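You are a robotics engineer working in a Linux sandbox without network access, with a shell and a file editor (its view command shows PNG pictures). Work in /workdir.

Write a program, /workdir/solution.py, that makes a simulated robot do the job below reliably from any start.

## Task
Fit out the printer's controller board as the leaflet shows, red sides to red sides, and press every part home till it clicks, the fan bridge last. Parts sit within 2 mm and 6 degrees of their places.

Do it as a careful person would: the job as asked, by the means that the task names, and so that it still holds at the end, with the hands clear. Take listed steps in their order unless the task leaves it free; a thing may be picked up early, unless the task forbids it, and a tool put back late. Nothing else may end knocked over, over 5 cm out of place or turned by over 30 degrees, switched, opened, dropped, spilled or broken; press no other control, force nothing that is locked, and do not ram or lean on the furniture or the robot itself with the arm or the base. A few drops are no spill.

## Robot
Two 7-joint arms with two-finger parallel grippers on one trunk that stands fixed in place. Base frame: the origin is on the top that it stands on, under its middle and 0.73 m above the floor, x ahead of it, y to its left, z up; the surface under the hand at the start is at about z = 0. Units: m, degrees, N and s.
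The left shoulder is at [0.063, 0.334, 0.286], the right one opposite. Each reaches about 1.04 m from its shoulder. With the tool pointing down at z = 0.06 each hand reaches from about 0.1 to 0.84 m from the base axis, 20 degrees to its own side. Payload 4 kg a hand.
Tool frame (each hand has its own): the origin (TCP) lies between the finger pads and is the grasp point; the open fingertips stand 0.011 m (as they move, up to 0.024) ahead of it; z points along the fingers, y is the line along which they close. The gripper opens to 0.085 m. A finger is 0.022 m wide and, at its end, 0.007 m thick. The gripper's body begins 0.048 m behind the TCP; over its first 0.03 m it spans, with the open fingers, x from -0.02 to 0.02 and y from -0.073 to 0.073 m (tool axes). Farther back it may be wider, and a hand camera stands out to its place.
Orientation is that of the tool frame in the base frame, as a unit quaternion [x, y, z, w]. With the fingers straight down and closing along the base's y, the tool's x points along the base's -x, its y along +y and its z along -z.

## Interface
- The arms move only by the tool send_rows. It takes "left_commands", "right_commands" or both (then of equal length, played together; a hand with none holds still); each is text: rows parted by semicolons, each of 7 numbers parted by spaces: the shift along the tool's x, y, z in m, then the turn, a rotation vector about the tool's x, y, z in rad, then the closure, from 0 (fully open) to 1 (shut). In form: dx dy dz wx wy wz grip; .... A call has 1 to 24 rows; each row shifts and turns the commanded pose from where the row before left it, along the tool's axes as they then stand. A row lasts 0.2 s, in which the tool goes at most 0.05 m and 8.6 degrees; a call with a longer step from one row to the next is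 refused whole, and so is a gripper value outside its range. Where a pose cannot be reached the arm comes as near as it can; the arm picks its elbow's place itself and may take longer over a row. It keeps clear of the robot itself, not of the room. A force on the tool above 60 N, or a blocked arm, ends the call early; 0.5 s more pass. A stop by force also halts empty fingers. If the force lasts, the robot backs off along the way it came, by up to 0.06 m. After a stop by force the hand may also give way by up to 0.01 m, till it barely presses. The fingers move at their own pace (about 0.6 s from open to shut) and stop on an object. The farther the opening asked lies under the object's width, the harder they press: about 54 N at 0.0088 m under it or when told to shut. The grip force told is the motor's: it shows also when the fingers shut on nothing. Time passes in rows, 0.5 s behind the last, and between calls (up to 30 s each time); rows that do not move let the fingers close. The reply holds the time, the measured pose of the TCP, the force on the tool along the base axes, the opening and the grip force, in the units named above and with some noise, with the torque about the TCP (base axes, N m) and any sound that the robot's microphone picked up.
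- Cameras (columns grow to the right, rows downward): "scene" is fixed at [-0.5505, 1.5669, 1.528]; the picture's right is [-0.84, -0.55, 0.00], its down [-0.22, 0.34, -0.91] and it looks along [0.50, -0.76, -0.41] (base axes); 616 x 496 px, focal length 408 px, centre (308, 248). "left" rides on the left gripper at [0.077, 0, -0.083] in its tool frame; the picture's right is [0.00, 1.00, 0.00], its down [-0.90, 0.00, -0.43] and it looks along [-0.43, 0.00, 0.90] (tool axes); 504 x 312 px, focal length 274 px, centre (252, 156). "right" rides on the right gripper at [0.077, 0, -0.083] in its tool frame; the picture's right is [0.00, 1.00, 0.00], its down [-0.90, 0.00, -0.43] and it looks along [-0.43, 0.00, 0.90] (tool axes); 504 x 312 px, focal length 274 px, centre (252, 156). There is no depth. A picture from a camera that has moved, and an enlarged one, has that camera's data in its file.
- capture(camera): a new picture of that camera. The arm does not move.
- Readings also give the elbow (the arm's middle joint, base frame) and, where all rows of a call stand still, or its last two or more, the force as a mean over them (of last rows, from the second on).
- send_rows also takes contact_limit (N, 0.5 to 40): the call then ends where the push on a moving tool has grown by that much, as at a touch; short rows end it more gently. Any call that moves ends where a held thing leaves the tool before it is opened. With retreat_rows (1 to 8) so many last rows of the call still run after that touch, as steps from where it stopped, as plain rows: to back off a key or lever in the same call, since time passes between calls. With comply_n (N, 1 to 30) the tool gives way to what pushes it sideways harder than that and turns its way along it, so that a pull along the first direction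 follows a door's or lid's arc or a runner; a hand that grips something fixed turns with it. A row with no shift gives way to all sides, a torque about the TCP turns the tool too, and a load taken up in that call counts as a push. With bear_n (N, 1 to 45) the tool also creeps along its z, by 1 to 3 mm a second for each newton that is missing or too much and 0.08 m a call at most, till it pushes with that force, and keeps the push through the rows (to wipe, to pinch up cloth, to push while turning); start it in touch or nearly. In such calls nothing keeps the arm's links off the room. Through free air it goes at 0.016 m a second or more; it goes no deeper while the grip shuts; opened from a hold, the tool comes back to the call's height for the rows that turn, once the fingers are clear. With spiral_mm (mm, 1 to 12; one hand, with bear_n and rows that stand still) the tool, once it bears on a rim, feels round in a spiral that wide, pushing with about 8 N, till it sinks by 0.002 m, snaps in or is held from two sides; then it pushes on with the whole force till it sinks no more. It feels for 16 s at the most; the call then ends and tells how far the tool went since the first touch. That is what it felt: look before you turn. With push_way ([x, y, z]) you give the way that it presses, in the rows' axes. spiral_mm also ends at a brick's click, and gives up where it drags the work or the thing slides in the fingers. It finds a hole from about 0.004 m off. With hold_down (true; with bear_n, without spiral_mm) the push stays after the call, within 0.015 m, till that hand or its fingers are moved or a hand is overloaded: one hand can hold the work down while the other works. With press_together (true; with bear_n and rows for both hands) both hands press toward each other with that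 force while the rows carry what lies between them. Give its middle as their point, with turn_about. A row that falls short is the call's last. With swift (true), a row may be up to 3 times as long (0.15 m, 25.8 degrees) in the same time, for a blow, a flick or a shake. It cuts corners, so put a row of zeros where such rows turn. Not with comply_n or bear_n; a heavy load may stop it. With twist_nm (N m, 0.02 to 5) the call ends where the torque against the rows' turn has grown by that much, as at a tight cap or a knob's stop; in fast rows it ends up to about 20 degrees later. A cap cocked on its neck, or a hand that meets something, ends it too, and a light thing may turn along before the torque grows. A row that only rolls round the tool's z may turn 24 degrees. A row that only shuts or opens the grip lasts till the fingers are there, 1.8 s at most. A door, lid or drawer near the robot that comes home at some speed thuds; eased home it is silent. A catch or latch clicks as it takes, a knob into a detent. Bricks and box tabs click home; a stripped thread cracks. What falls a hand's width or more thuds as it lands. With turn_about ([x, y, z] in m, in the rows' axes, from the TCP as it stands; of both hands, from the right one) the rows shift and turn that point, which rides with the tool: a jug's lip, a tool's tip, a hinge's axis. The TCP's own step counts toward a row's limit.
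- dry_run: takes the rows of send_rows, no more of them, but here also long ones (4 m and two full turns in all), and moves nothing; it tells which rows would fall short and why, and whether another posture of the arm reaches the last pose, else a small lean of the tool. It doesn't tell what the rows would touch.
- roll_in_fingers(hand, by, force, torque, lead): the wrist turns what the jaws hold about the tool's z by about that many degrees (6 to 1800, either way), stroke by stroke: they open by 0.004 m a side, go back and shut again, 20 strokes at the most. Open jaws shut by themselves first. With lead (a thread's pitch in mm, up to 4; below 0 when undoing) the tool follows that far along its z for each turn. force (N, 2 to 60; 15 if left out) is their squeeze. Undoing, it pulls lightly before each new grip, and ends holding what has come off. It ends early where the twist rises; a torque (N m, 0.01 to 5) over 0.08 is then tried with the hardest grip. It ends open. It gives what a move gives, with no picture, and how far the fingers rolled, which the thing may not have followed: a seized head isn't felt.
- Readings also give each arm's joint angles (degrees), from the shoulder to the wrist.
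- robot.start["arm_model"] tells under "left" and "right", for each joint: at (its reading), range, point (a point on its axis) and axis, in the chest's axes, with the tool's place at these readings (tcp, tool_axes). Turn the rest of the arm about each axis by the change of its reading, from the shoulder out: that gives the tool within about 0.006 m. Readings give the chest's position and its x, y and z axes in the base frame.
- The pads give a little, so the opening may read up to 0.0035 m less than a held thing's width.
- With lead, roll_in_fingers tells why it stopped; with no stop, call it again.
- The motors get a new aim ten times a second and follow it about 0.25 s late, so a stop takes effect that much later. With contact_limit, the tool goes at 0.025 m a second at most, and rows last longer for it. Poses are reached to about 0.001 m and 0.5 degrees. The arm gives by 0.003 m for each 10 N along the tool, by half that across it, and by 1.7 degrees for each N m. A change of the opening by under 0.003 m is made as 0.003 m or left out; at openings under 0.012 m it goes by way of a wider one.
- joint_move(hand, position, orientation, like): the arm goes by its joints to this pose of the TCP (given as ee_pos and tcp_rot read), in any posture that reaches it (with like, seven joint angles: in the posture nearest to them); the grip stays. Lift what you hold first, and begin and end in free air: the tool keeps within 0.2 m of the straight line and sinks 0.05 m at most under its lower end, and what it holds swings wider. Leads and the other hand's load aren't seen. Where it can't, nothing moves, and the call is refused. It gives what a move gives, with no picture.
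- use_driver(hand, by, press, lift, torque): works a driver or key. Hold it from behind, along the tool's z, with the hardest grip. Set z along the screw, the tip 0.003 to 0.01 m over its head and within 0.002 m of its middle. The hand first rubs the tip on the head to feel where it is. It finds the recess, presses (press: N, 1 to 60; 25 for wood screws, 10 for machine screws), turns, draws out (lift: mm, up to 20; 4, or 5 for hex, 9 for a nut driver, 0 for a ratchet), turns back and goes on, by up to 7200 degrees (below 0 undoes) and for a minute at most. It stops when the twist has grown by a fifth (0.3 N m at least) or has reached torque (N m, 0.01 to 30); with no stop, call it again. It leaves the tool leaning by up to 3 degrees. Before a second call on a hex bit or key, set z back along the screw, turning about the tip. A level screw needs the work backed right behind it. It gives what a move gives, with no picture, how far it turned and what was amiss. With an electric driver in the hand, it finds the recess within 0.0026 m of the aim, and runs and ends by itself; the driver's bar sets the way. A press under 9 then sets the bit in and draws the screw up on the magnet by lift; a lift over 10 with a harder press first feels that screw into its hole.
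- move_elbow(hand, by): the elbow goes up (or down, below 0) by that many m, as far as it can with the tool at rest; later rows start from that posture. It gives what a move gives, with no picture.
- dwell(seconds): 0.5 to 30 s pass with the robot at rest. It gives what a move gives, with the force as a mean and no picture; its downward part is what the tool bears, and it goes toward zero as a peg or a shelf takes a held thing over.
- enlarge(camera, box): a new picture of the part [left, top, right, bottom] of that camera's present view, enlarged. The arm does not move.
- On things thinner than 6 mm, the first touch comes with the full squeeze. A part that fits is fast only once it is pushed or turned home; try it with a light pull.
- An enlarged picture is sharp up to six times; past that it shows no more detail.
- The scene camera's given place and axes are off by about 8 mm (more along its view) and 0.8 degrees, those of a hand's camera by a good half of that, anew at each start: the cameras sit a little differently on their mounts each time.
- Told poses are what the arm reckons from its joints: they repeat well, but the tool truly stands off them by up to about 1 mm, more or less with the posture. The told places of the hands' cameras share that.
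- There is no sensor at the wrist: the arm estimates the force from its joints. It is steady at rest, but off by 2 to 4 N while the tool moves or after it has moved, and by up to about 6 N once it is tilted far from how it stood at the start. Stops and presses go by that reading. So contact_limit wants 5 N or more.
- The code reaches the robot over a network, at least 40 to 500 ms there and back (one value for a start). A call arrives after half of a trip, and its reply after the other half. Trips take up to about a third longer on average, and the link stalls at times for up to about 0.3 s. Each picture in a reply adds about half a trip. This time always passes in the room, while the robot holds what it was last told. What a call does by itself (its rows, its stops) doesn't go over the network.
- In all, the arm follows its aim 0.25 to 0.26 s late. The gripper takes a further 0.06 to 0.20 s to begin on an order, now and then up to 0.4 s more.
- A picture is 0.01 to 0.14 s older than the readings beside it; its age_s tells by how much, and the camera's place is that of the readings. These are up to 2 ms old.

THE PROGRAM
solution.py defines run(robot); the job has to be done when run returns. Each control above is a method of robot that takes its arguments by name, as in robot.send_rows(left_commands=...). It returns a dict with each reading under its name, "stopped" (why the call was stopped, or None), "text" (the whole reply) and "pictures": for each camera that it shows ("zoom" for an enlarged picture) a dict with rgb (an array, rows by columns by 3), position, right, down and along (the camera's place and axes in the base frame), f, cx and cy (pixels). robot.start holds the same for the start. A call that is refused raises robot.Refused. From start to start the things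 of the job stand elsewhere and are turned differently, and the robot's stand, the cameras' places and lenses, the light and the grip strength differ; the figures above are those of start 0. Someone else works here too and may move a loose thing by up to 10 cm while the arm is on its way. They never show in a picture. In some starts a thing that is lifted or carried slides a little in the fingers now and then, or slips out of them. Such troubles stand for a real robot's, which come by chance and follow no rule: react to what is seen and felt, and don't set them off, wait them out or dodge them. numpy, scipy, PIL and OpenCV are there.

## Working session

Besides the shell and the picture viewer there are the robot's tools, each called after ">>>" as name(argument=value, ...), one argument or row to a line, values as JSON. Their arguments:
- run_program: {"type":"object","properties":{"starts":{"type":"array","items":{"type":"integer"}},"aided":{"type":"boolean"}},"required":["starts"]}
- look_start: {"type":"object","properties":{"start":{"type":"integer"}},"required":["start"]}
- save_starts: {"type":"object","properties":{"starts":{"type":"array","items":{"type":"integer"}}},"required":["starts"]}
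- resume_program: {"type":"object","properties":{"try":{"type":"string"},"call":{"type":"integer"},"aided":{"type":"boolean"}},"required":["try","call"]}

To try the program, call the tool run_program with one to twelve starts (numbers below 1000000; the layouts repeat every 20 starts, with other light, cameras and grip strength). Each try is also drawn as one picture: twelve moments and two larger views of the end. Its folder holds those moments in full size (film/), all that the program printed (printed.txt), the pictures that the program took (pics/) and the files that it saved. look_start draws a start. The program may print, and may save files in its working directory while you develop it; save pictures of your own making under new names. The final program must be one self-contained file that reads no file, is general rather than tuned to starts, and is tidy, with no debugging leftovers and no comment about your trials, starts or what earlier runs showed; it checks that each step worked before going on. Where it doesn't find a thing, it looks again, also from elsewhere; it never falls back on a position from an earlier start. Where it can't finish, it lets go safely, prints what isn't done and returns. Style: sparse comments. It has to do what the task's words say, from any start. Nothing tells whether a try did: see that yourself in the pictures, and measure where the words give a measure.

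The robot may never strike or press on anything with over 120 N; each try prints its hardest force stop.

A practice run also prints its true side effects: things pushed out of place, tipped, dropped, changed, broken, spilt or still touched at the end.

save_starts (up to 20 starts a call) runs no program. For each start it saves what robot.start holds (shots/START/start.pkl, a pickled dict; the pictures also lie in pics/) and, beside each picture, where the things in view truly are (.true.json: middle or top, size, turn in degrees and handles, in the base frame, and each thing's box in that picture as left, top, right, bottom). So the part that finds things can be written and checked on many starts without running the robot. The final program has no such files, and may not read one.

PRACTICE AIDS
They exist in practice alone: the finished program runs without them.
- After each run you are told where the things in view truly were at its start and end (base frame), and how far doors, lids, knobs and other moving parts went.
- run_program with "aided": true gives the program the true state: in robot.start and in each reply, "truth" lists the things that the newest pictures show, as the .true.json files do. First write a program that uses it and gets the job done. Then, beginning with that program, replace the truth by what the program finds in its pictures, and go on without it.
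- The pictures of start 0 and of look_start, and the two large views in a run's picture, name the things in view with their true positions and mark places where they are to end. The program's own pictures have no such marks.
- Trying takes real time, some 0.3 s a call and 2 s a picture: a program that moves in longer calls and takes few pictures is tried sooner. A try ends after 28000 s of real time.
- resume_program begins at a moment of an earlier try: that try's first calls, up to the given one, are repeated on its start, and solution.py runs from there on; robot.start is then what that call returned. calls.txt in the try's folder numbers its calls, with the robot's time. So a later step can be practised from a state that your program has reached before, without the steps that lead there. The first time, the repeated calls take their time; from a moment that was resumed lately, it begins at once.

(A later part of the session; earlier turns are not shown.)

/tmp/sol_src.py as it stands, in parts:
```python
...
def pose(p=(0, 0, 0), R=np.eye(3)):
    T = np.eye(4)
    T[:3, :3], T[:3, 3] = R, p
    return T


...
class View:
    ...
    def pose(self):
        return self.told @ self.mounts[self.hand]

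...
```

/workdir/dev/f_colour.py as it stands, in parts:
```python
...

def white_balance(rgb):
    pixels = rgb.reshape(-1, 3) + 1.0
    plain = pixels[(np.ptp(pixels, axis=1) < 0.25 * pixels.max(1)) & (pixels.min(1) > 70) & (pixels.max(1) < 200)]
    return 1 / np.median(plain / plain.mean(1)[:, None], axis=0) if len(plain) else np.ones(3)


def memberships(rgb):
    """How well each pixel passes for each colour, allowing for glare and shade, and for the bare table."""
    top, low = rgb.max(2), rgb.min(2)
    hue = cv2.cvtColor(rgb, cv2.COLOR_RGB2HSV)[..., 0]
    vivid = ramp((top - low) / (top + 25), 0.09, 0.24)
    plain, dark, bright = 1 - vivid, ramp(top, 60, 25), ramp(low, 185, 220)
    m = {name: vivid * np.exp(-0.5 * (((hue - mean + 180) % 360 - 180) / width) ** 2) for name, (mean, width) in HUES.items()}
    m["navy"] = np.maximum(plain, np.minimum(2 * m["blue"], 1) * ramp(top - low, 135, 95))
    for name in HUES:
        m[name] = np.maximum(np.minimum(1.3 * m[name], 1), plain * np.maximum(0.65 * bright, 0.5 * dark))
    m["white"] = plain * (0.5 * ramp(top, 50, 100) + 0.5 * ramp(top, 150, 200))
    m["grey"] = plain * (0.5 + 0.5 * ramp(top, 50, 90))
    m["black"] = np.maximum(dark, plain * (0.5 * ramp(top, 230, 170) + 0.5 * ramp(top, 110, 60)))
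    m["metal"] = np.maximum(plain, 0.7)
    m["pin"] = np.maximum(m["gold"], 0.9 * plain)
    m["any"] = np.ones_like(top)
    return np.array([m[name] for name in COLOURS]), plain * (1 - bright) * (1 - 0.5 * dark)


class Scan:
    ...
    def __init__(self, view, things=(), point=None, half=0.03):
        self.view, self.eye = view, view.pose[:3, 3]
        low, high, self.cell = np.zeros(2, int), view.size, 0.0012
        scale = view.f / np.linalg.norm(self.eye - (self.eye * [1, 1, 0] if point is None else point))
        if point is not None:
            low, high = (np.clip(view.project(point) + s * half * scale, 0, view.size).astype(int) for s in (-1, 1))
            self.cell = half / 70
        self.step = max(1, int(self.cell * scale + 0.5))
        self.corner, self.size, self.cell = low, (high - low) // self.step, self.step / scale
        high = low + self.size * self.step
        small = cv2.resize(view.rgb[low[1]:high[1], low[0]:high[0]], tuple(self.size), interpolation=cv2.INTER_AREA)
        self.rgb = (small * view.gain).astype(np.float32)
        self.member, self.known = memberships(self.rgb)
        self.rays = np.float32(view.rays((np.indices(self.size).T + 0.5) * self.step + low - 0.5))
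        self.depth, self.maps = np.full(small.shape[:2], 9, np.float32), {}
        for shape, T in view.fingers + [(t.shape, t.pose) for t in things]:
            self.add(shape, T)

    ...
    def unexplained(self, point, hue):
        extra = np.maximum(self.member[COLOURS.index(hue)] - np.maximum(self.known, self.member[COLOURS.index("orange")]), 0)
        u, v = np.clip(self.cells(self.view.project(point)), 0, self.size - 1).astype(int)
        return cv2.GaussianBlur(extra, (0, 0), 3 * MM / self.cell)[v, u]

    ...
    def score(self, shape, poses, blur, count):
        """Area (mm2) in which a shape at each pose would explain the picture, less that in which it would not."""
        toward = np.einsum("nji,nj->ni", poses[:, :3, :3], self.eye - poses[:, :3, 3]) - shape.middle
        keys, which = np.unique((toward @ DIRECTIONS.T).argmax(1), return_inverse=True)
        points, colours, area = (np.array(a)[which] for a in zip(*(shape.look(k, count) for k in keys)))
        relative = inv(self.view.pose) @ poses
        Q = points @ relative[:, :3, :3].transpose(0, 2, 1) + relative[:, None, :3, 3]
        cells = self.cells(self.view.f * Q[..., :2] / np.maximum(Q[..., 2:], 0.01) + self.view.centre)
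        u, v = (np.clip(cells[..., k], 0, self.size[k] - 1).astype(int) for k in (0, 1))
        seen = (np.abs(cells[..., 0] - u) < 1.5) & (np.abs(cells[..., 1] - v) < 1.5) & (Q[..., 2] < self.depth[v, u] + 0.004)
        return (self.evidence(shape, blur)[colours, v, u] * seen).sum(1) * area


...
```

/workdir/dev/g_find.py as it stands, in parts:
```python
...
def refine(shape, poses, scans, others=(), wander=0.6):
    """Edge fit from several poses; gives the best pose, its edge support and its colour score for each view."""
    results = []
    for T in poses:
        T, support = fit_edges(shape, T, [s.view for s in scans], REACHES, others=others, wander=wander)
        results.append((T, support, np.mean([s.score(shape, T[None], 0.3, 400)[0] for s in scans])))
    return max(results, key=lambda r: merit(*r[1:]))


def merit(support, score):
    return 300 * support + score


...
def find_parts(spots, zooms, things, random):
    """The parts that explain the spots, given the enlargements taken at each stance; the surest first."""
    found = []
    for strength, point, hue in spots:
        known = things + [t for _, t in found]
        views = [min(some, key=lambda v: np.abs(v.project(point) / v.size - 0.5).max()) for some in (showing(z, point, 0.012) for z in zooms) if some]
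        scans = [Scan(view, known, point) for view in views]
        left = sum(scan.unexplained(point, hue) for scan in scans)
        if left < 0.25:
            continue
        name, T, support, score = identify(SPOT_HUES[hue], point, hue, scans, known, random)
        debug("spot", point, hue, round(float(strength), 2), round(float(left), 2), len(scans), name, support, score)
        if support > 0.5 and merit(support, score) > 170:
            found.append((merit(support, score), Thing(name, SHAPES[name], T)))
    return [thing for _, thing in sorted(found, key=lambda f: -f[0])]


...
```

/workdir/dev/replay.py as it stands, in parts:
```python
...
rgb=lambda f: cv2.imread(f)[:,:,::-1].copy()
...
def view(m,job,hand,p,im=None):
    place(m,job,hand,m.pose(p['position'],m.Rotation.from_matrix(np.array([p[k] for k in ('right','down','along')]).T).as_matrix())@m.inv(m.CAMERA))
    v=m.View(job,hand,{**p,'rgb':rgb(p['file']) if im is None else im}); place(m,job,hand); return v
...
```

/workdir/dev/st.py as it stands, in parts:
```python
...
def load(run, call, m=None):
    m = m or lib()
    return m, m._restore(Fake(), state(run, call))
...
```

View /workdir/pics/v.png

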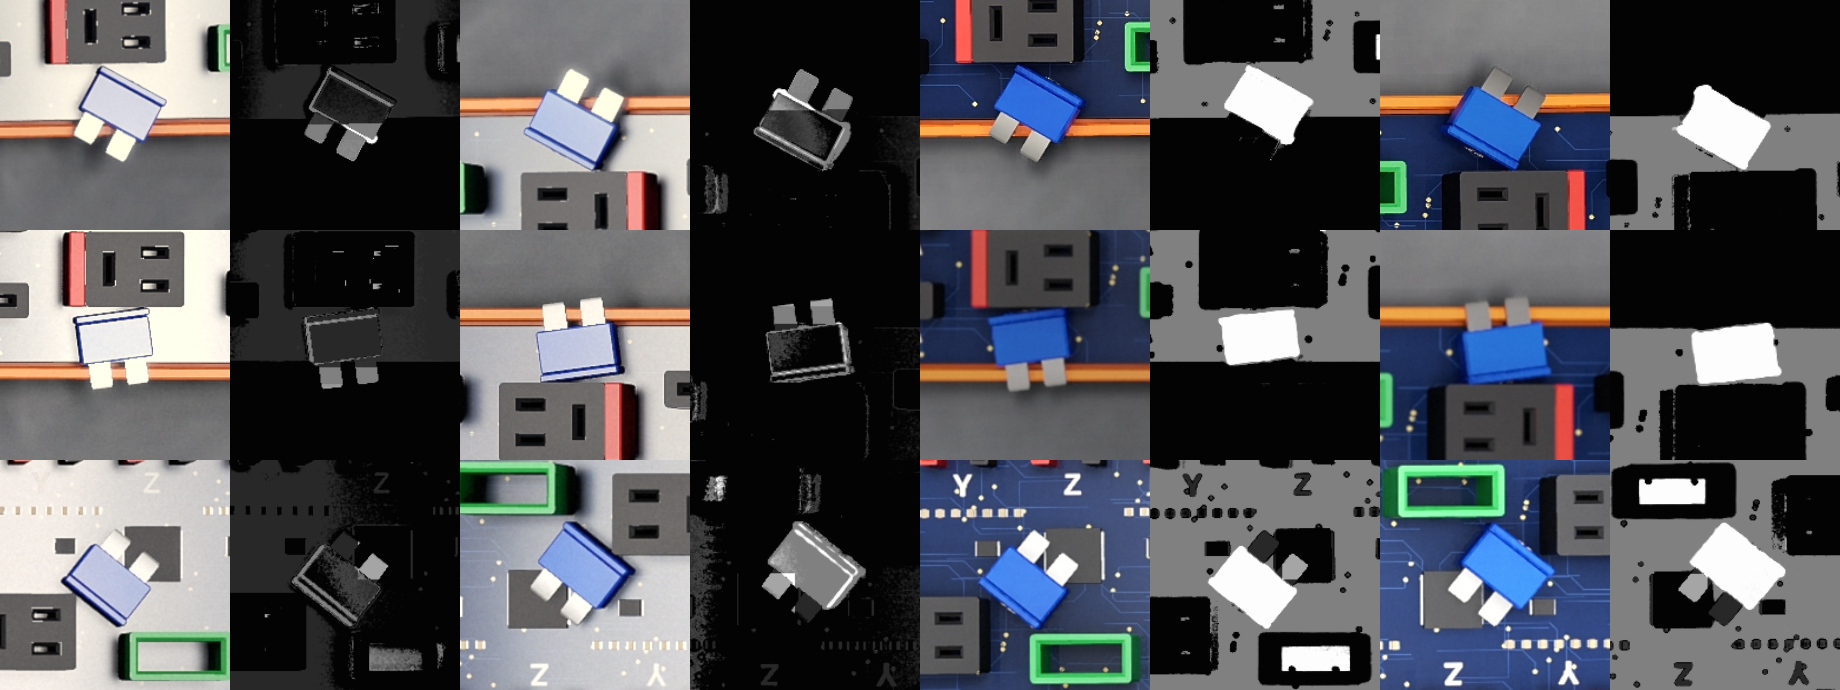

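```bash
cd /workdir && python3 - <<'E'
s=open('dev/f_colour.py').read()
s=s.replace('''        self.rgb = (small * view.gain).astype(np.float32)
''','''        self.rgb = np.float32(small * view.gain * (150 / np.median(table_pixels(small)) if point is None else 1))
''')
a=s.index("def white_balance"); b=s.index("def memberships")
s=s[:a]+'''def table_pixels(rgb):
    pixels = rgb[::2, ::2].reshape(-1, 3) + 1.0
    plain = pixels[(np.ptp(pixels, axis=1) < 0.25 * pixels.max(1)) & (pixels.min(1) > 50) & (pixels.max(1) < 200)]
    return plain if len(plain) > 100 else np.full((1, 3), 150.0)


def white_balance(rgb):
    plain = table_pixels(rgb)
    return 1 / np.median(plain / plain.mean(1)[:, None], axis=0)


'''+s[b:]
s=s.replace("self.view, self.eye = view, view.pose[:3, 3]","self.view, self.eye, self.trust = view, view.pose[:3, 3], 1.0")
s=s.replace("[colours, v, u] * seen).sum(1) * area","[colours, v, u] * seen).sum(1) * area * self.trust")
open('dev/f_colour.py','w').write(s)
s=open('dev/g_find.py').read()
a=s.index("        left = sum(scan.unexplained"); b=s.index("        name, T, support, score = identify")
s=s[:a]+'''        left = [scan.unexplained(point, hue) for scan in scans]
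        if sum(left) < 0.25:
            continue
        for scan, share in zip(scans, left):
            scan.trust = np.clip(1.5 * share / max(left), 0.1, 1)
'''+s[b:]
s=s.replace("round(float(left), 2), len(scans)","np.round(left, 2)")
s=s.replace("if support > 0.5 and merit(support, score) > 170:","if support > 0.5 and score > 12 and merit(support, score) > 190:")
s=s.replace("results.append((T, support, np.mean([s.score(shape, T[None], 0.3, 400)[0] for s in scans])))","results.append((T, support, sum(s.score(shape, T[None], 0.3, 400)[0] for s in scans) / sum(s.trust for s in scans)))")
open('dev/g_find.py','w').write(s)
E
cat > dev/cmp.py <<'E'
import sys,glob,json,re,numpy as np
NAMES={'blue motor driver':'blue driver','gold motor driver':'gold driver','grey relay':'relay','green terminal plug':'plug','memory stick':'stick','fan bridge':'bridge','driver holder':'holder','fuse holder':'holder','red fuse':'red fuse','blue fuse':'blue fuse'}
def truth(n):
    out=[]
    for f in glob.glob(f'/workdir/shots/{n%20}/pics/*.true.json'):
        for t in json.load(open(f))['things']:
            if t['name'] in NAMES and not any(np.allclose(t['centre'],c) for _,c in out): out.append((NAMES[t['name']],np.array(t['centre'])))
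    return out
for l in sys.stdin:
    r=re.match(r'(\d+_start(\d+)) (\[.*\]) (.*)',l)
    if not r: continue
    found=eval(r[3]); msg=[]
    for name,c in truth(int(r[2])):
        d=[np.linalg.norm(np.array(p)-c*1000) for k,p in found if k==name]
        if not d or min(d)>3: msg.append((name,d and round(min(d),1)))
    print(r[1],r[4],'holders',sum(k=='holder' for k,_ in found),'bridge',sum(k=='bridge' for k,_ in found),'BAD' if msg else '',msg, [f for f in found if f[0]=='blue fuse'] if r[2] in('2','3','18') else '')
E
L=$(for d in runs/01[78]_start*; do [ -f $d/things001.pkl ] && basename $d; done); export OMP_NUM_THREADS=1; echo $L | xargs -n 8 -P 2 python3 dev/replay.py q > /tmp/rep.txt; python3 dev/cmp.py < /tmp/rep.txt
```

```text
017_start0 9 15s 590 MB holders 2 bridge 1  [] 
018_start12 9 15s 599 MB holders 2 bridge 1  [] 
017_start2 9 15s 796 MB holders 2 bridge 1 BAD [('stick', np.float64(4.5))] [('blue fuse', [209, 194, 17])]
018_start13 8 15s 811 MB holders 2 bridge 1 BAD [('blue driver', np.float64(103.7))] 
018_start14 9 14s 828 MB holders 2 bridge 1  [] 
017_start3 10 17s 864 MB holders 2 bridge 1  [] [('blue fuse', [211, -2, 15]), ('blue fuse', [225, -43, 12])]
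018_start15 9 17s 865 MB holders 2 bridge 1  [] 
017_start5 9 19s 882 MB holders 2 bridge 1  [] 
018_start16 10 17s 865 MB holders 2 bridge 1  [] 
017_start6 10 15s 882 MB holders 2 bridge 1  [] 
018_start18 10 16s 888 MB holders 2 bridge 1  [] [('blue fuse', [247, -29, 14]), ('blue fuse', [229, -42, 11])]
017_start7 9 16s 882 MB holders 2 bridge 1  [] 
017_start9 9 16s 890 MB holders 2 bridge 1 BAD [('stick', np.float64(3.2))] 
018_start19 9 26s 888 MB holders 2 bridge 1  [] 
018_start11 9 22s 919 MB holders 2 bridge 1 BAD [('stick', np.float64(5.2))] 
```

```bash
cd /workdir && ls dev probes runs | head -150 && wc -l dev/*.py && cat dev/build.sh
```

```text
dev:
a_geom.py
b_model.py
board.pkl
build.sh
c_arm.py
cmp.py
col.pkl
colstat.py
d_things.py
dbg.py
driver.pkl
e_edges.py
f_colour.py
fitbig.py
fitboard.py
fitparts.py
fuse.pkl
g_find.py
gt.pkl
gt.py
h_motion.py
held.py
i_grasp.py
j_look.py
k_job.py
mos.py
off.py
old
pk.py
plug.pkl
relay.pkl
replay.py
show.py
st.py
stick.pkl
testfind.py
tmp_collect.py

probes:
p1.py
survey.py

runs:
002_start1
003_start0
004_start0
005_start0
006_start0
007_start1
007_start16
008_start1
008_start16
009_start0
009_start10
009_start11
009_start12
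009_start13
009_start18
009_start4
009_start8
010_start0
010_start4
011_start0
011_start4
012_start4
013_start4
014_start4
015_start4
016_start0
016_start4
017_start0
017_start1
017_start2
017_start3
017_start4
017_start5
017_start6
017_start7
017_start8
017_start9
018_start10
018_start11
018_start12
018_start13
018_start14
018_start15
018_start16
018_start17
018_start18
018_start19
    57 dev/a_geom.py
    88 dev/b_model.py
   111 dev/c_arm.py
    16 dev/cmp.py
    24 dev/colstat.py
    84 dev/d_things.py
   101 dev/dbg.py
   102 dev/e_edges.py
   125 dev/f_colour.py
    23 dev/fitbig.py
    43 dev/fitboard.py
    57 dev/fitparts.py
   216 dev/g_find.py
    24 dev/gt.py
   197 dev/h_motion.py
    23 dev/held.py
   122 dev/i_grasp.py
   179 dev/j_look.py
   210 dev/k_job.py
    14 dev/mos.py
    93 dev/off.py
     6 dev/pk.py
    52 dev/replay.py
    17 dev/show.py
    31 dev/st.py
    41 dev/testfind.py
    79 dev/tmp_collect.py
  2135 total
#!/bin/bash
# build.sh [final] [extra files]
cd /workdir/dev
if [ "$1" = final ]; then python3 strip.py > ../solution.py; else cat [a-z]_*.py dbg.py "$@" > ../solution.py; fi
python3 -m py_compile ../solution.py && rm -rf ../__pycache__
```

```bash
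cd /workdir && cat dev/a_geom.py dev/b_model.py dev/c_arm.py dev/d_things.py
```

```text
import functools
import itertools

import cv2
import numpy as np
from scipy.spatial import ConvexHull
from scipy.spatial.transform import Rotation

MM = 0.001
UP = np.array([0.0, 0.0, 1.0])


# ---------------------------------------------------------------- poses (4 x 4 matrices)

def pose(p=(0, 0, 0), R=np.eye(3)):
    T = np.eye(4)
    T[:3, :3], T[:3, 3] = R, p
    return T


def turn(axis, degrees):
    return Rotation.from_rotvec(np.radians(degrees) * unit(axis)).as_matrix()


def twist(v):
    return pose(v[:3], Rotation.from_rotvec(v[3:]).as_matrix())


def untwist(T):
    return np.r_[T[:3, 3], Rotation.from_matrix(T[:3, :3]).as_rotvec()]


def inv(T):
    return pose(-T[:3, :3].T @ T[:3, 3], T[:3, :3].T)


def apply(T, points):
    return np.asarray(points) @ T[:3, :3].T + T[:3, 3]


def shifted(T, d):
    return pose(T[:3, 3] + d, T[:3, :3])


def unit(v):
    v = np.asarray(v, float)
    return v / np.maximum(np.linalg.norm(v, axis=-1, keepdims=True), 1e-12)


def angle(A, B):
    return np.degrees(np.arccos(np.clip((np.trace(A[:3, :3].T @ B[:3, :3]) - 1) / 2, -1, 1)))


def gap(A, B):
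    return np.linalg.norm(A[:3, 3] - B[:3, 3])


# ---------------------------------------------------------------- shapes made of boxes

CORNERS = np.array(list(itertools.product((-1, 1), repeat=3)), float)

COLOURS = ("red", "orange", "gold", "green", "blue", "purple", "white", "grey", "black", "metal", "pin", "navy", "any")
DIRECTIONS = np.array([turn(UP, 137.508 * i) @ [np.sqrt(1 - z * z), 0, z] for i, z in enumerate(np.linspace(-0.995, 0.995, 200))])


class Shape:
    """Boxes in mm as (colour, x0, x1, y0, y1, z0, z1, chamfer); rings (x, y, z, radius, *normal) are drawn on faces."""

    def __init__(self, boxes, spacing=1.0, blank=(), rings=()):
        self.colours = [b[0] for b in boxes]
        table = np.array([b[1:] for b in boxes], float) * MM
        self.lo, self.hi, self.chamfer = table[:, 0:6:2], table[:, 1:6:2], table[:, 6]
        self.corners = ((self.lo + self.hi)[:, None] / 2 + (self.hi - self.lo)[:, None] / 2 * CORNERS).reshape(-1, 3)
        self.middle = (self.lo.min(0) + self.hi.max(0)) / 2
        self.radius = np.linalg.norm(self.corners - self.middle, axis=1).max()
        samples = [s for i in range(len(boxes)) if self.colours[i] not in ("any", *blank) for s in self.edges(i, spacing * MM)]
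        samples += [self.ring(np.array(r[:3]) * MM, r[3] * MM, np.array(r[4:]), spacing * MM) for r in rings]
        self.looks = {}
        if samples:
            self.points, self.tangents, self.first, self.second, self.owner, self.sharp = map(np.concatenate, zip(*samples))

    def edges(self, i, spacing):
        lo, hi, c, axes = self.lo[i], self.hi[i], self.chamfer[i], np.eye(3)
        for k, sa, sb in itertools.product(range(3), (-1, 1), (-1, 1)):
            a, b = (k + 1) % 3, (k + 2) % 3
            length = hi[k] - lo[k] - 2 * c
            n = int(length / spacing + 0.3)
            if n < 1:
                continue
            X = np.empty((n, 3))
            X[:, k] = lo[k] + c + (np.arange(n) + 0.5) / n * length
            X[:, a], X[:, b] = (hi if sa > 0 else lo)[a], (hi if sb > 0 else lo)[b]
            na, nb = sa * axes[a], sb * axes[b]
            lines = [(X - c * nb, na, unit(na + nb)), (X - c * na, nb, unit(na + nb))] if c else [(X, na, nb)]
            for P, n1, n2 in lines:
                yield (P, *(np.tile(v, (n, 1)) for v in (axes[k], n1, n2)), np.full(n, i), np.full(n, c == 0))

    def ring(self, centre, radius, normal, spacing):
        a = np.arange(0, 2 * np.pi, spacing / radius)[:, None]
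        out, normals = np.cos(a) * np.roll(normal, 1) + np.sin(a) * np.roll(normal, 2), np.tile(normal, (len(a), 1))
        return centre + radius * out, np.cross(normal, out), normals, normals, np.zeros(len(a), int), np.ones(len(a), bool)

    def cast(self, origin, rays):
        """Ray parameter at which each ray enters each box, inf for a miss."""
        if len(rays) > 20000:
            return np.hstack([self.cast(origin, rays[i:i + 20000]) for i in range(0, len(rays), 20000)])
        step = 1 / np.where(np.abs(rays) < 1e-9, 1e-9, rays).astype(np.float32)
        lo, hi = (self.lo - origin).astype(np.float32), (self.hi - origin).astype(np.float32)
        near, far = np.float32(0), np.float32(np.inf)
        for k in range(3):
            a, b = lo[:, k, None] * step[:, k], hi[:, k, None] * step[:, k]
            near, far = np.maximum(near, np.minimum(a, b)), np.minimum(far, np.maximum(a, b))
        return np.where(near < far, near, np.inf)

    def outline(self, eye):
        """Indices of the edge samples that can be seen from a point."""
        rays = self.points - eye
        front1, front2 = (rays * self.first).sum(1) < 0, (rays * self.second).sum(1) < 0
        index = np.flatnonzero((front1 != front2) | (front1 & self.sharp))
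        hits = self.cast(eye, rays[index])
        hits[self.owner[index], np.arange(len(index))] = np.inf
        return index[hits.min(0) > 1 - 0.15 * MM / np.linalg.norm(rays[index], axis=1)]

    def look(self, k, count):
        """Surface points seen from the k-th direction, their colours, and the area (mm2) that each stands for."""
        if (k, count) not in self.looks:
            d = DIRECTIONS[k]
            u = unit(np.cross(d, (0.3, 0.5, 0.8)))
            axes = np.array([u, np.cross(d, u)])
            flat = (self.corners - self.middle) @ axes.T
            grid = np.arange(4 * count)[:, None] * [0.754878, 0.569840] % 1 * np.ptp(flat, axis=0) + flat.min(0)
            eye, rays = self.middle + d, grid @ axes - d
            hits = self.cast(eye, rays)
            colours = np.array([COLOURS.index(c) for c in self.colours])[hits.argmin(0)]
            seen = np.flatnonzero(np.isfinite(hits.min(0)) & (colours != COLOURS.index("any")))
            some = np.resize(seen, count)
            area = np.prod(np.ptp(flat, axis=0) / MM) * len(seen) / len(grid) / count
            self.looks[k, count] = eye + np.minimum(hits.min(0)[some, None], 2) * rays[some], colours[some], area
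        return self.looks[k, count]

    def distance(self, points):
        d = np.maximum(self.lo[:, None] - points, points - self.hi[:, None])
        return (np.linalg.norm(np.maximum(d, 0), axis=2) + np.minimum(d.max(2), 0)).min(0)


# ---------------------------------------------------------------- arm and gripper geometry

HANDS = ("left", "right")
OTHER = {"left": "right", "right": "left"}
SIDE = {"left": 1.0, "right": -1.0}
JOINT_SIGN = {"left": np.array([-1.0, 1, 1, 1, 1, 1, 1]), "right": np.array([1.0, 1, -1, 1, -1, 1, -1])}
LINKS = np.array([[0, 5.4, 128.3], [0, 6.4, 210.4], [0, -6.4, 210.4], [0, -6.4, 208.4], [0, -0.2, 106], [0, 0, 167.4], [0, 0, 142.1]]) * MM
JOINT_MAX = np.radians([175, 126, 175, 145, 175, 117, 175])
JOINT_MIN = np.radians([-175, -126, -175, 2, -175, -117, -175])
JOINT_COST = np.array([1, 1, 0.8, 1, 0.4, 0.4, 0.25])
UPPER_ARM, FOREARM, HAND_LENGTH = 0.4208, 0.3144, 0.3095
FULL_OPENING = 0.0851
DOWN = np.diag([-1.0, 1.0, -1.0])
CAMERA = pose((0.077, 0, -0.083), turn((0, 1, 0), -25.55) @ turn(UP, 90))


def axis_turns(a, k):
    i, j = (k + 1) % 3, (k + 2) % 3
    R = np.zeros(a.shape + (3, 3))
    R[..., i, i] = R[..., j, j] = np.cos(a)
    R[..., j, i], R[..., i, j], R[..., k, k] = np.sin(a), -np.sin(a), 1
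    return R


def forward(hand, q):
    """Joint places (the last one is the TCP) and tool axes for rows of joint angles."""
    q = np.atleast_2d(q) * JOINT_SIGN[hand]
    places, R = [np.tile([0.06, 0.33 * SIDE[hand], 0.1575], (len(q), 1))], np.eye(3)
    for i in range(7):
        R = R @ axis_turns(q[:, i], 1 if i % 2 else 2)
        places.append(places[-1] + R @ (LINKS[i] * [1, SIDE[hand], 1]))
    return np.stack(places, 1), R * [-1, -1, 1]


SWIVEL, SHOULDER_FLIP, WRIST_FLIP = np.array(list(itertools.product(np.radians([0, -15, 15, -30, 30, -50, 50, -70, 70]), (1, -1), (1, -1)))).T


def postures(hand, T):
    """Joint angles for a fixed set of elbow swivels and branches, with each one's room to the joint ends."""
    R, aim = T[:3, :3], np.tile(T[:3, 3], (len(SWIVEL), 1))
    for _ in range(3):
        reach = aim - HAND_LENGTH * R[:, 2] - [0.06, 0.33 * SIDE[hand], 0.2858]
        length = np.clip(np.linalg.norm(reach, axis=1), 0.15, 0.733)[:, None]
        u = unit(reach)
        v = unit(UP - u[:, 2:] * u)
        ahead = (length ** 2 + UPPER_ARM ** 2 - FOREARM ** 2) / (2 * length)
        elbow = ahead * u + np.sqrt(UPPER_ARM ** 2 - ahead ** 2) * (np.cos(SWIVEL)[:, None] * v + np.sin(SWIVEL)[:, None] * np.cross(u, v))
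        q1, q2 = np.arctan2(SHOULDER_FLIP * elbow[:, 1], SHOULDER_FLIP * elbow[:, 0]), SHOULDER_FLIP * np.arccos(elbow[:, 2] / UPPER_ARM)
        M = axis_turns(q1, 2) @ axis_turns(q2, 1)
        fore = unit(np.einsum("nji,nj->ni", M, length * u - elbow))
        q3, q4 = np.arctan2(fore[:, 1], fore[:, 0]), np.arccos(fore[:, 2])
        W = (M @ axis_turns(q3, 2) @ axis_turns(q4, 1)).transpose(0, 2, 1) @ (R * [-1, -1, 1])
        s = WRIST_FLIP
        q = np.stack([q1, q2, q3, q4, np.arctan2(s * W[:, 1, 2], s * W[:, 0, 2]), s * np.arccos(np.clip(W[:, 2, 2], -1, 1)),
                      np.arctan2(s * W[:, 2, 1], -s * W[:, 2, 0])], 1) * JOINT_SIGN[hand]
        miss = T[:3, 3] - forward(hand, q)[0][:, -1]
        aim = aim + miss
    room = np.minimum(q - JOINT_MIN, JOINT_MAX - q)
    room[:, 3] = np.minimum(2 * (JOINT_MAX[3] - q[:, 3]), q[:, 3] - np.radians(12))
    room[:, 5] = np.minimum(room[:, 5], np.abs(q[:, 5]))
    return q, np.where(np.linalg.norm(miss, axis=1) < 0.003, np.degrees(room.min(1)), -1)


def tip_reach(opening):
    """How far the fingertips stand ahead of the TCP."""
    return np.sqrt(0.0571 ** 2 - (opening / 2 - 0.0049) ** 2) - 0.0325


def hand_balls(opening):
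    """Balls (x, y, z, radius) that cover the gripper behind its pads, its camera and the wrist."""
    w, tip = opening / 2, tip_reach(opening)
    knuckle = 0.052 + 0.2 * w
    half = [(0, w + 0.014, tip - 0.036, 0.014), (0, (w + 0.016 + knuckle) / 2, tip / 2 - 0.055, 0.016), (0, knuckle, -0.066, 0.015),
            (0, 0.025, -0.07, 0.028), (0.055, 0.025, -0.165, 0.024)]
    middle = [(0, 0, -0.105, 0.04), (0, 0, -0.14, 0.044), (0.08, 0, -0.098, 0.025), (0.05, 0, -0.11, 0.02)]
    return np.array(half + [(x, -y, z, r) for x, y, z, r in half] + middle)


def finger_shape(opening):
    w, tip = opening / 2 / MM, tip_reach(opening) / MM
    half = [(-11, 11, w, w + 7, tip - 37.5, tip), (-7, 7, w + 7, w + 14, tip - 50, tip - 7), (-19, 19, w + 2, w + 30, -55, tip - 38)]
    boxes = [("any", *b, 0) for b in half] + [("any", x0, x1, -y1, -y0, z0, z1, 0) for x0, x1, y0, y1, z0, z1 in half]
    return Shape(boxes + [("any", -22, 22, -70, 70, -140, -48, 0)])


def chain(a, b, count, radius):
    t = np.linspace(0, 1, count)[:, None]
    P = np.asarray(a, float)[..., None, :] * (1 - t) + np.asarray(b, float)[..., None, :] * t
    return np.concatenate([P, np.full(P.shape[:-1] + (1,), radius)], -1)


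def arm_balls(hand, q, extra):
    """Balls of upper arm (first 7), forearm (next 6), wrist (next 3) and of what rides on the tool, for rows of joint angles."""
    P, R = forward(hand, q)
    held = np.concatenate([P[:, -1:] + extra[:, :3] @ R.transpose(0, 2, 1), np.broadcast_to(extra[:, 3:], (len(P), len(extra), 1))], 2)
    return np.concatenate([chain(P[:, 1], P[:, 3], 7, 0.052), chain(P[:, 3], P[:, 5], 6, 0.048), chain(P[:, 5], P[:, 6], 4, 0.044)[:, 1:], held], 1)


TRUNK = np.r_[chain((0, 0, 0.01), (0, 0, 0.06), 3, 0.046), chain((0.06, 0, 0.105), (-0.07, 0, 0.105), 7, 0.029),
              chain((0, 0, 0.14), (-0.15, 0, 0.77), 24, 0.024), [(-0.11, 0, 0.83, 0.08)]]
COLUMNS = np.concatenate([chain((0.06, y, 0.01), (0.06, y, 0.29), 9, 0.051) for y in (0.33, -0.33)])


def ball_gap(a, b):
    return (np.linalg.norm(a[..., :, None, :3] - b[..., None, :, :3], axis=-1) - a[..., :, None, 3] - b[..., None, :, 3]).min((-1, -2))


def view_pose(target, distance, azimuth=0.0, lean=0.0, roll=0.0):
    """Tool pose whose camera looks at a point from above, leaning toward an azimuth."""
    tilt = turn(turn(UP, azimuth) @ [0, 1, 0], lean)
    return pose(np.asarray(target) + distance * tilt[:, 2], tilt @ turn(UP, roll) @ np.array([[0.0, 1, 0], [1, 0, 0], [0, 0, -1]])) @ inv(CAMERA)

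# ---------------------------------------------------------------- the things of the job (mm; red sides at -x, feet at z = 0)

def block(colour, x, y, half_x, half_y, z0, z1, chamfer=0.0):
    return colour, x - half_x, x + half_x, y - half_y, y + half_y, z0, z1, chamfer


def driver_shape(sink, card):
    boxes = [block(card, 0, 0, 7.55, 10.15, 8.5, 10.15), block(sink, 0, 1, 4.75, 6.95, 10.15, 12.1), block("grey", 0, -8.2, 1.2, 1.2, 10.15, 11)]
    boxes += [block(sink, x, 1, 0.5, 6.95, 12.1, 22) for x in (-4.25, -1.42, 1.42, 4.25)]
    for x, colour in ((-6.35, "red"), (6.35, "black")):
        boxes += [block(colour, x, 0, 1.2, 10.15, *z) for z in ((6, 8.5), (10.15, 10.2))]
        boxes += [block("pin", x, (k - 3.5) * 2.54, 0.32, 0.32, 0, 6) for k in range(8)]
    return Shape(boxes, 0.9, blank=("grey",))


def fuse_shape(colour):
    blades = [block("metal", x, 0, 2.62, 0.4, 0, 6.55) for x in (-4.6, 4.6)]
    return Shape([block(colour, 0, 0, 9.1, 2.1, 6.55, 16.6, 0.26), block(colour, 0, 0, 9.45, 2.55, 16.6, 19, 0.4)] + blades, 0.7)


def board_shape():
    top = 11.6
    boxes = [block("navy", 0, 0, 79, 52, 0, top), block("black", 14, -8, 6.9, 6.9, top, 12.85),
             block("black", -20, -28, 12.5, 9.5, top, 21.95, 0.35), block("red", -34.5, -28, 2, 9.5, top, 21.95, 0.35),
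             block("green", 18, -34, 12.4, 6, top, 23.3, 0.35), block("white", 56, -28, 6.4, 3.5, top, 21.5, 0.35)]
    boxes += [block("black", -58, y, 11.4, 4.45, top, 21.25, 0.35) for y in (-14, -36)]
    for s in (-1, 1):
        boxes += [block("orange", 81.5 * s, 0, 1.5, 56, 0, 14.6, 0.9), block("orange", 0, 54.5 * s, 83, 1.5, 0, 14.6, 0.9),
                  block("orange", 91 * s, 0, 8, 9, 0, 4, 0.6), block("any", 92 * s, 0, 3.5, 3.5, 4, 6.5), block("any", 68 * s, 26, 3, 3, top, 23.6)]
    for x in (-42, -14, 14, 42):
        boxes += [block(colour, x + dx, 26, 2.2, 11.4, top, 20.7, 0.2) for dx, colour in ((-6.35, "red"), (6.35, "black"))]
        boxes += [block("white", x, 46, 6.6, 3.1, top, 17.6)]
    return Shape(boxes, 1.8)


TERMINALS = (-7.5, -2.5, 2.5, 7.5)
SHAPES = {
    "blue driver": driver_shape("blue", "purple"),
    "gold driver": driver_shape("gold", "green"),
    "red fuse": fuse_shape("red"),
    "blue fuse": fuse_shape("blue"),
    "relay": Shape([block("grey", 1.5, 0, 9.5, 7.95, 8, 30, 0.75), block("red", -9.5, 0, 1.5, 7.95, 8, 30, 0.75), block("gold", -6.5, 0, 0.4, 3.15, 0, 8)]
                   + [block("gold", 5, y, 2.45, 0.4, 0, 8) for y in (-4.25, 4.25)], 0.9),
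    "plug": Shape([block("green", 0, 0, 10.5, 7.05, 8.4, 21.4, 0.65), block("green", 0, 0, 10.05, 3.48, 0, 8.4)]
                  + [block("grey", x, 0, 1.5, 7.1, 13.9, 16.9) for x in TERMINALS] + [block("black", x, 0, 1.6, 1.6, 21.35, 21.45) for x in TERMINALS],
                  0.8, blank=("grey",), rings=[(x, 7.2 * s, 15.4, 1.72, 0, s, 0) for x in TERMINALS for s in (-1, 1)]),
    "stick": Shape([block("gold", 0, 0, 7.95, 3.72, 6.7, 36.9, 1.6), block("metal", 0, 0, 4.2, 1.3, 0, 6.7)], 0.9),
    "bridge": Shape([block("grey", 0, 0, 20, 20, 33, 43), block("grey", 0, 0, 74.5, 21, 30, 33)] + [block("black", x, 0, 6.4, 16.6, 0, 30) for x in (-68, 68)],
                    1.5, rings=[(0, 0, 43.05, 18.3, 0, 0, 1)]),
}
BOARD = board_shape()
HOLDERS = [
    Shape([block("white", 0, 0, 46, 75, 0, 5), block("white", 0, 55, 6.8, 3.8, 5, 16)]
          + [block("white", x, y, 9.3, 12, 5, 16) for x in (-24, 24) for y in (-48, 4)], 2.5),
    Shape([block("white", 0, 0, 46, 75, 0, 5), block("white", 0, 51, 12.9, 6.4, 5, 16), block("white", 0, -4, 12.4, 9.4, 5, 16)]
          + [block("white", x, -51, 10.8, 4.2, 5, 16) for x in (-26, 26)], 2.5),
]
LEAFLET = Shape([("any", 0, 150, -210, 210, 0, 282, 0)])
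WALL = Shape([("any", 0, 150, -2400, 0, 0, 282, 0)])
NEIGHBOURS = Shape([("any", 150, 450, -400, 0, 0, 110, 0)])
FEET = Shape([block("any", x, y, r * np.cos(a), r * np.sin(a), 0, top) for a in np.radians([20, 37, 53, 70])
              for x, y, r, top in ((60, -330, 48, 290), (60, 330, 48, 290), (0, 0, 47, 80))])
MAST = Shape([block("any", -5, 0, 90, 28, 80, 135)])

# What goes where on the board, in the leaflet's order: name, place of the part's foot, height of the socket's rim.
SEATS = [("blue driver", (-42, 26, 14.7), 20.7), ("blue driver", (-14, 26, 14.7), 20.7), ("blue driver", (14, 26, 14.7), 20.7),
         ("gold driver", (42, 26, 14.7), 20.7), ("red fuse", (-58, -14, 14.7), 21.25), ("blue fuse", (-58, -36, 14.7), 21.25),
         ("relay", (-20, -28, 14), 21.95), ("plug", (18, -34, 14.9), 23.3), ("stick", (56, -28, 14.8), 21.5), ("bridge", (0, 26, 11.6), 23.6)]
KEYED = ("blue driver", "gold driver", "relay")
# The fingers that put a part in keep above this level of it, those that hand it over keep below.
WAIST = {"blue driver": 12, "gold driver": 12, "red fuse": 13.7, "blue fuse": 13.7, "relay": 18, "plug": 13, "stick": 21, "bridge": 33.5}
HALF_TURN = pose(R=turn(UP, 180))


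class Thing:
    def __init__(self, name, shape, T):
        self.name, self.shape, self.pose = name, shape, T
        self.loose = name in SHAPES
        self.views = []

    @property
    def middle(self):
        return apply(self.pose, self.shape.middle)
```

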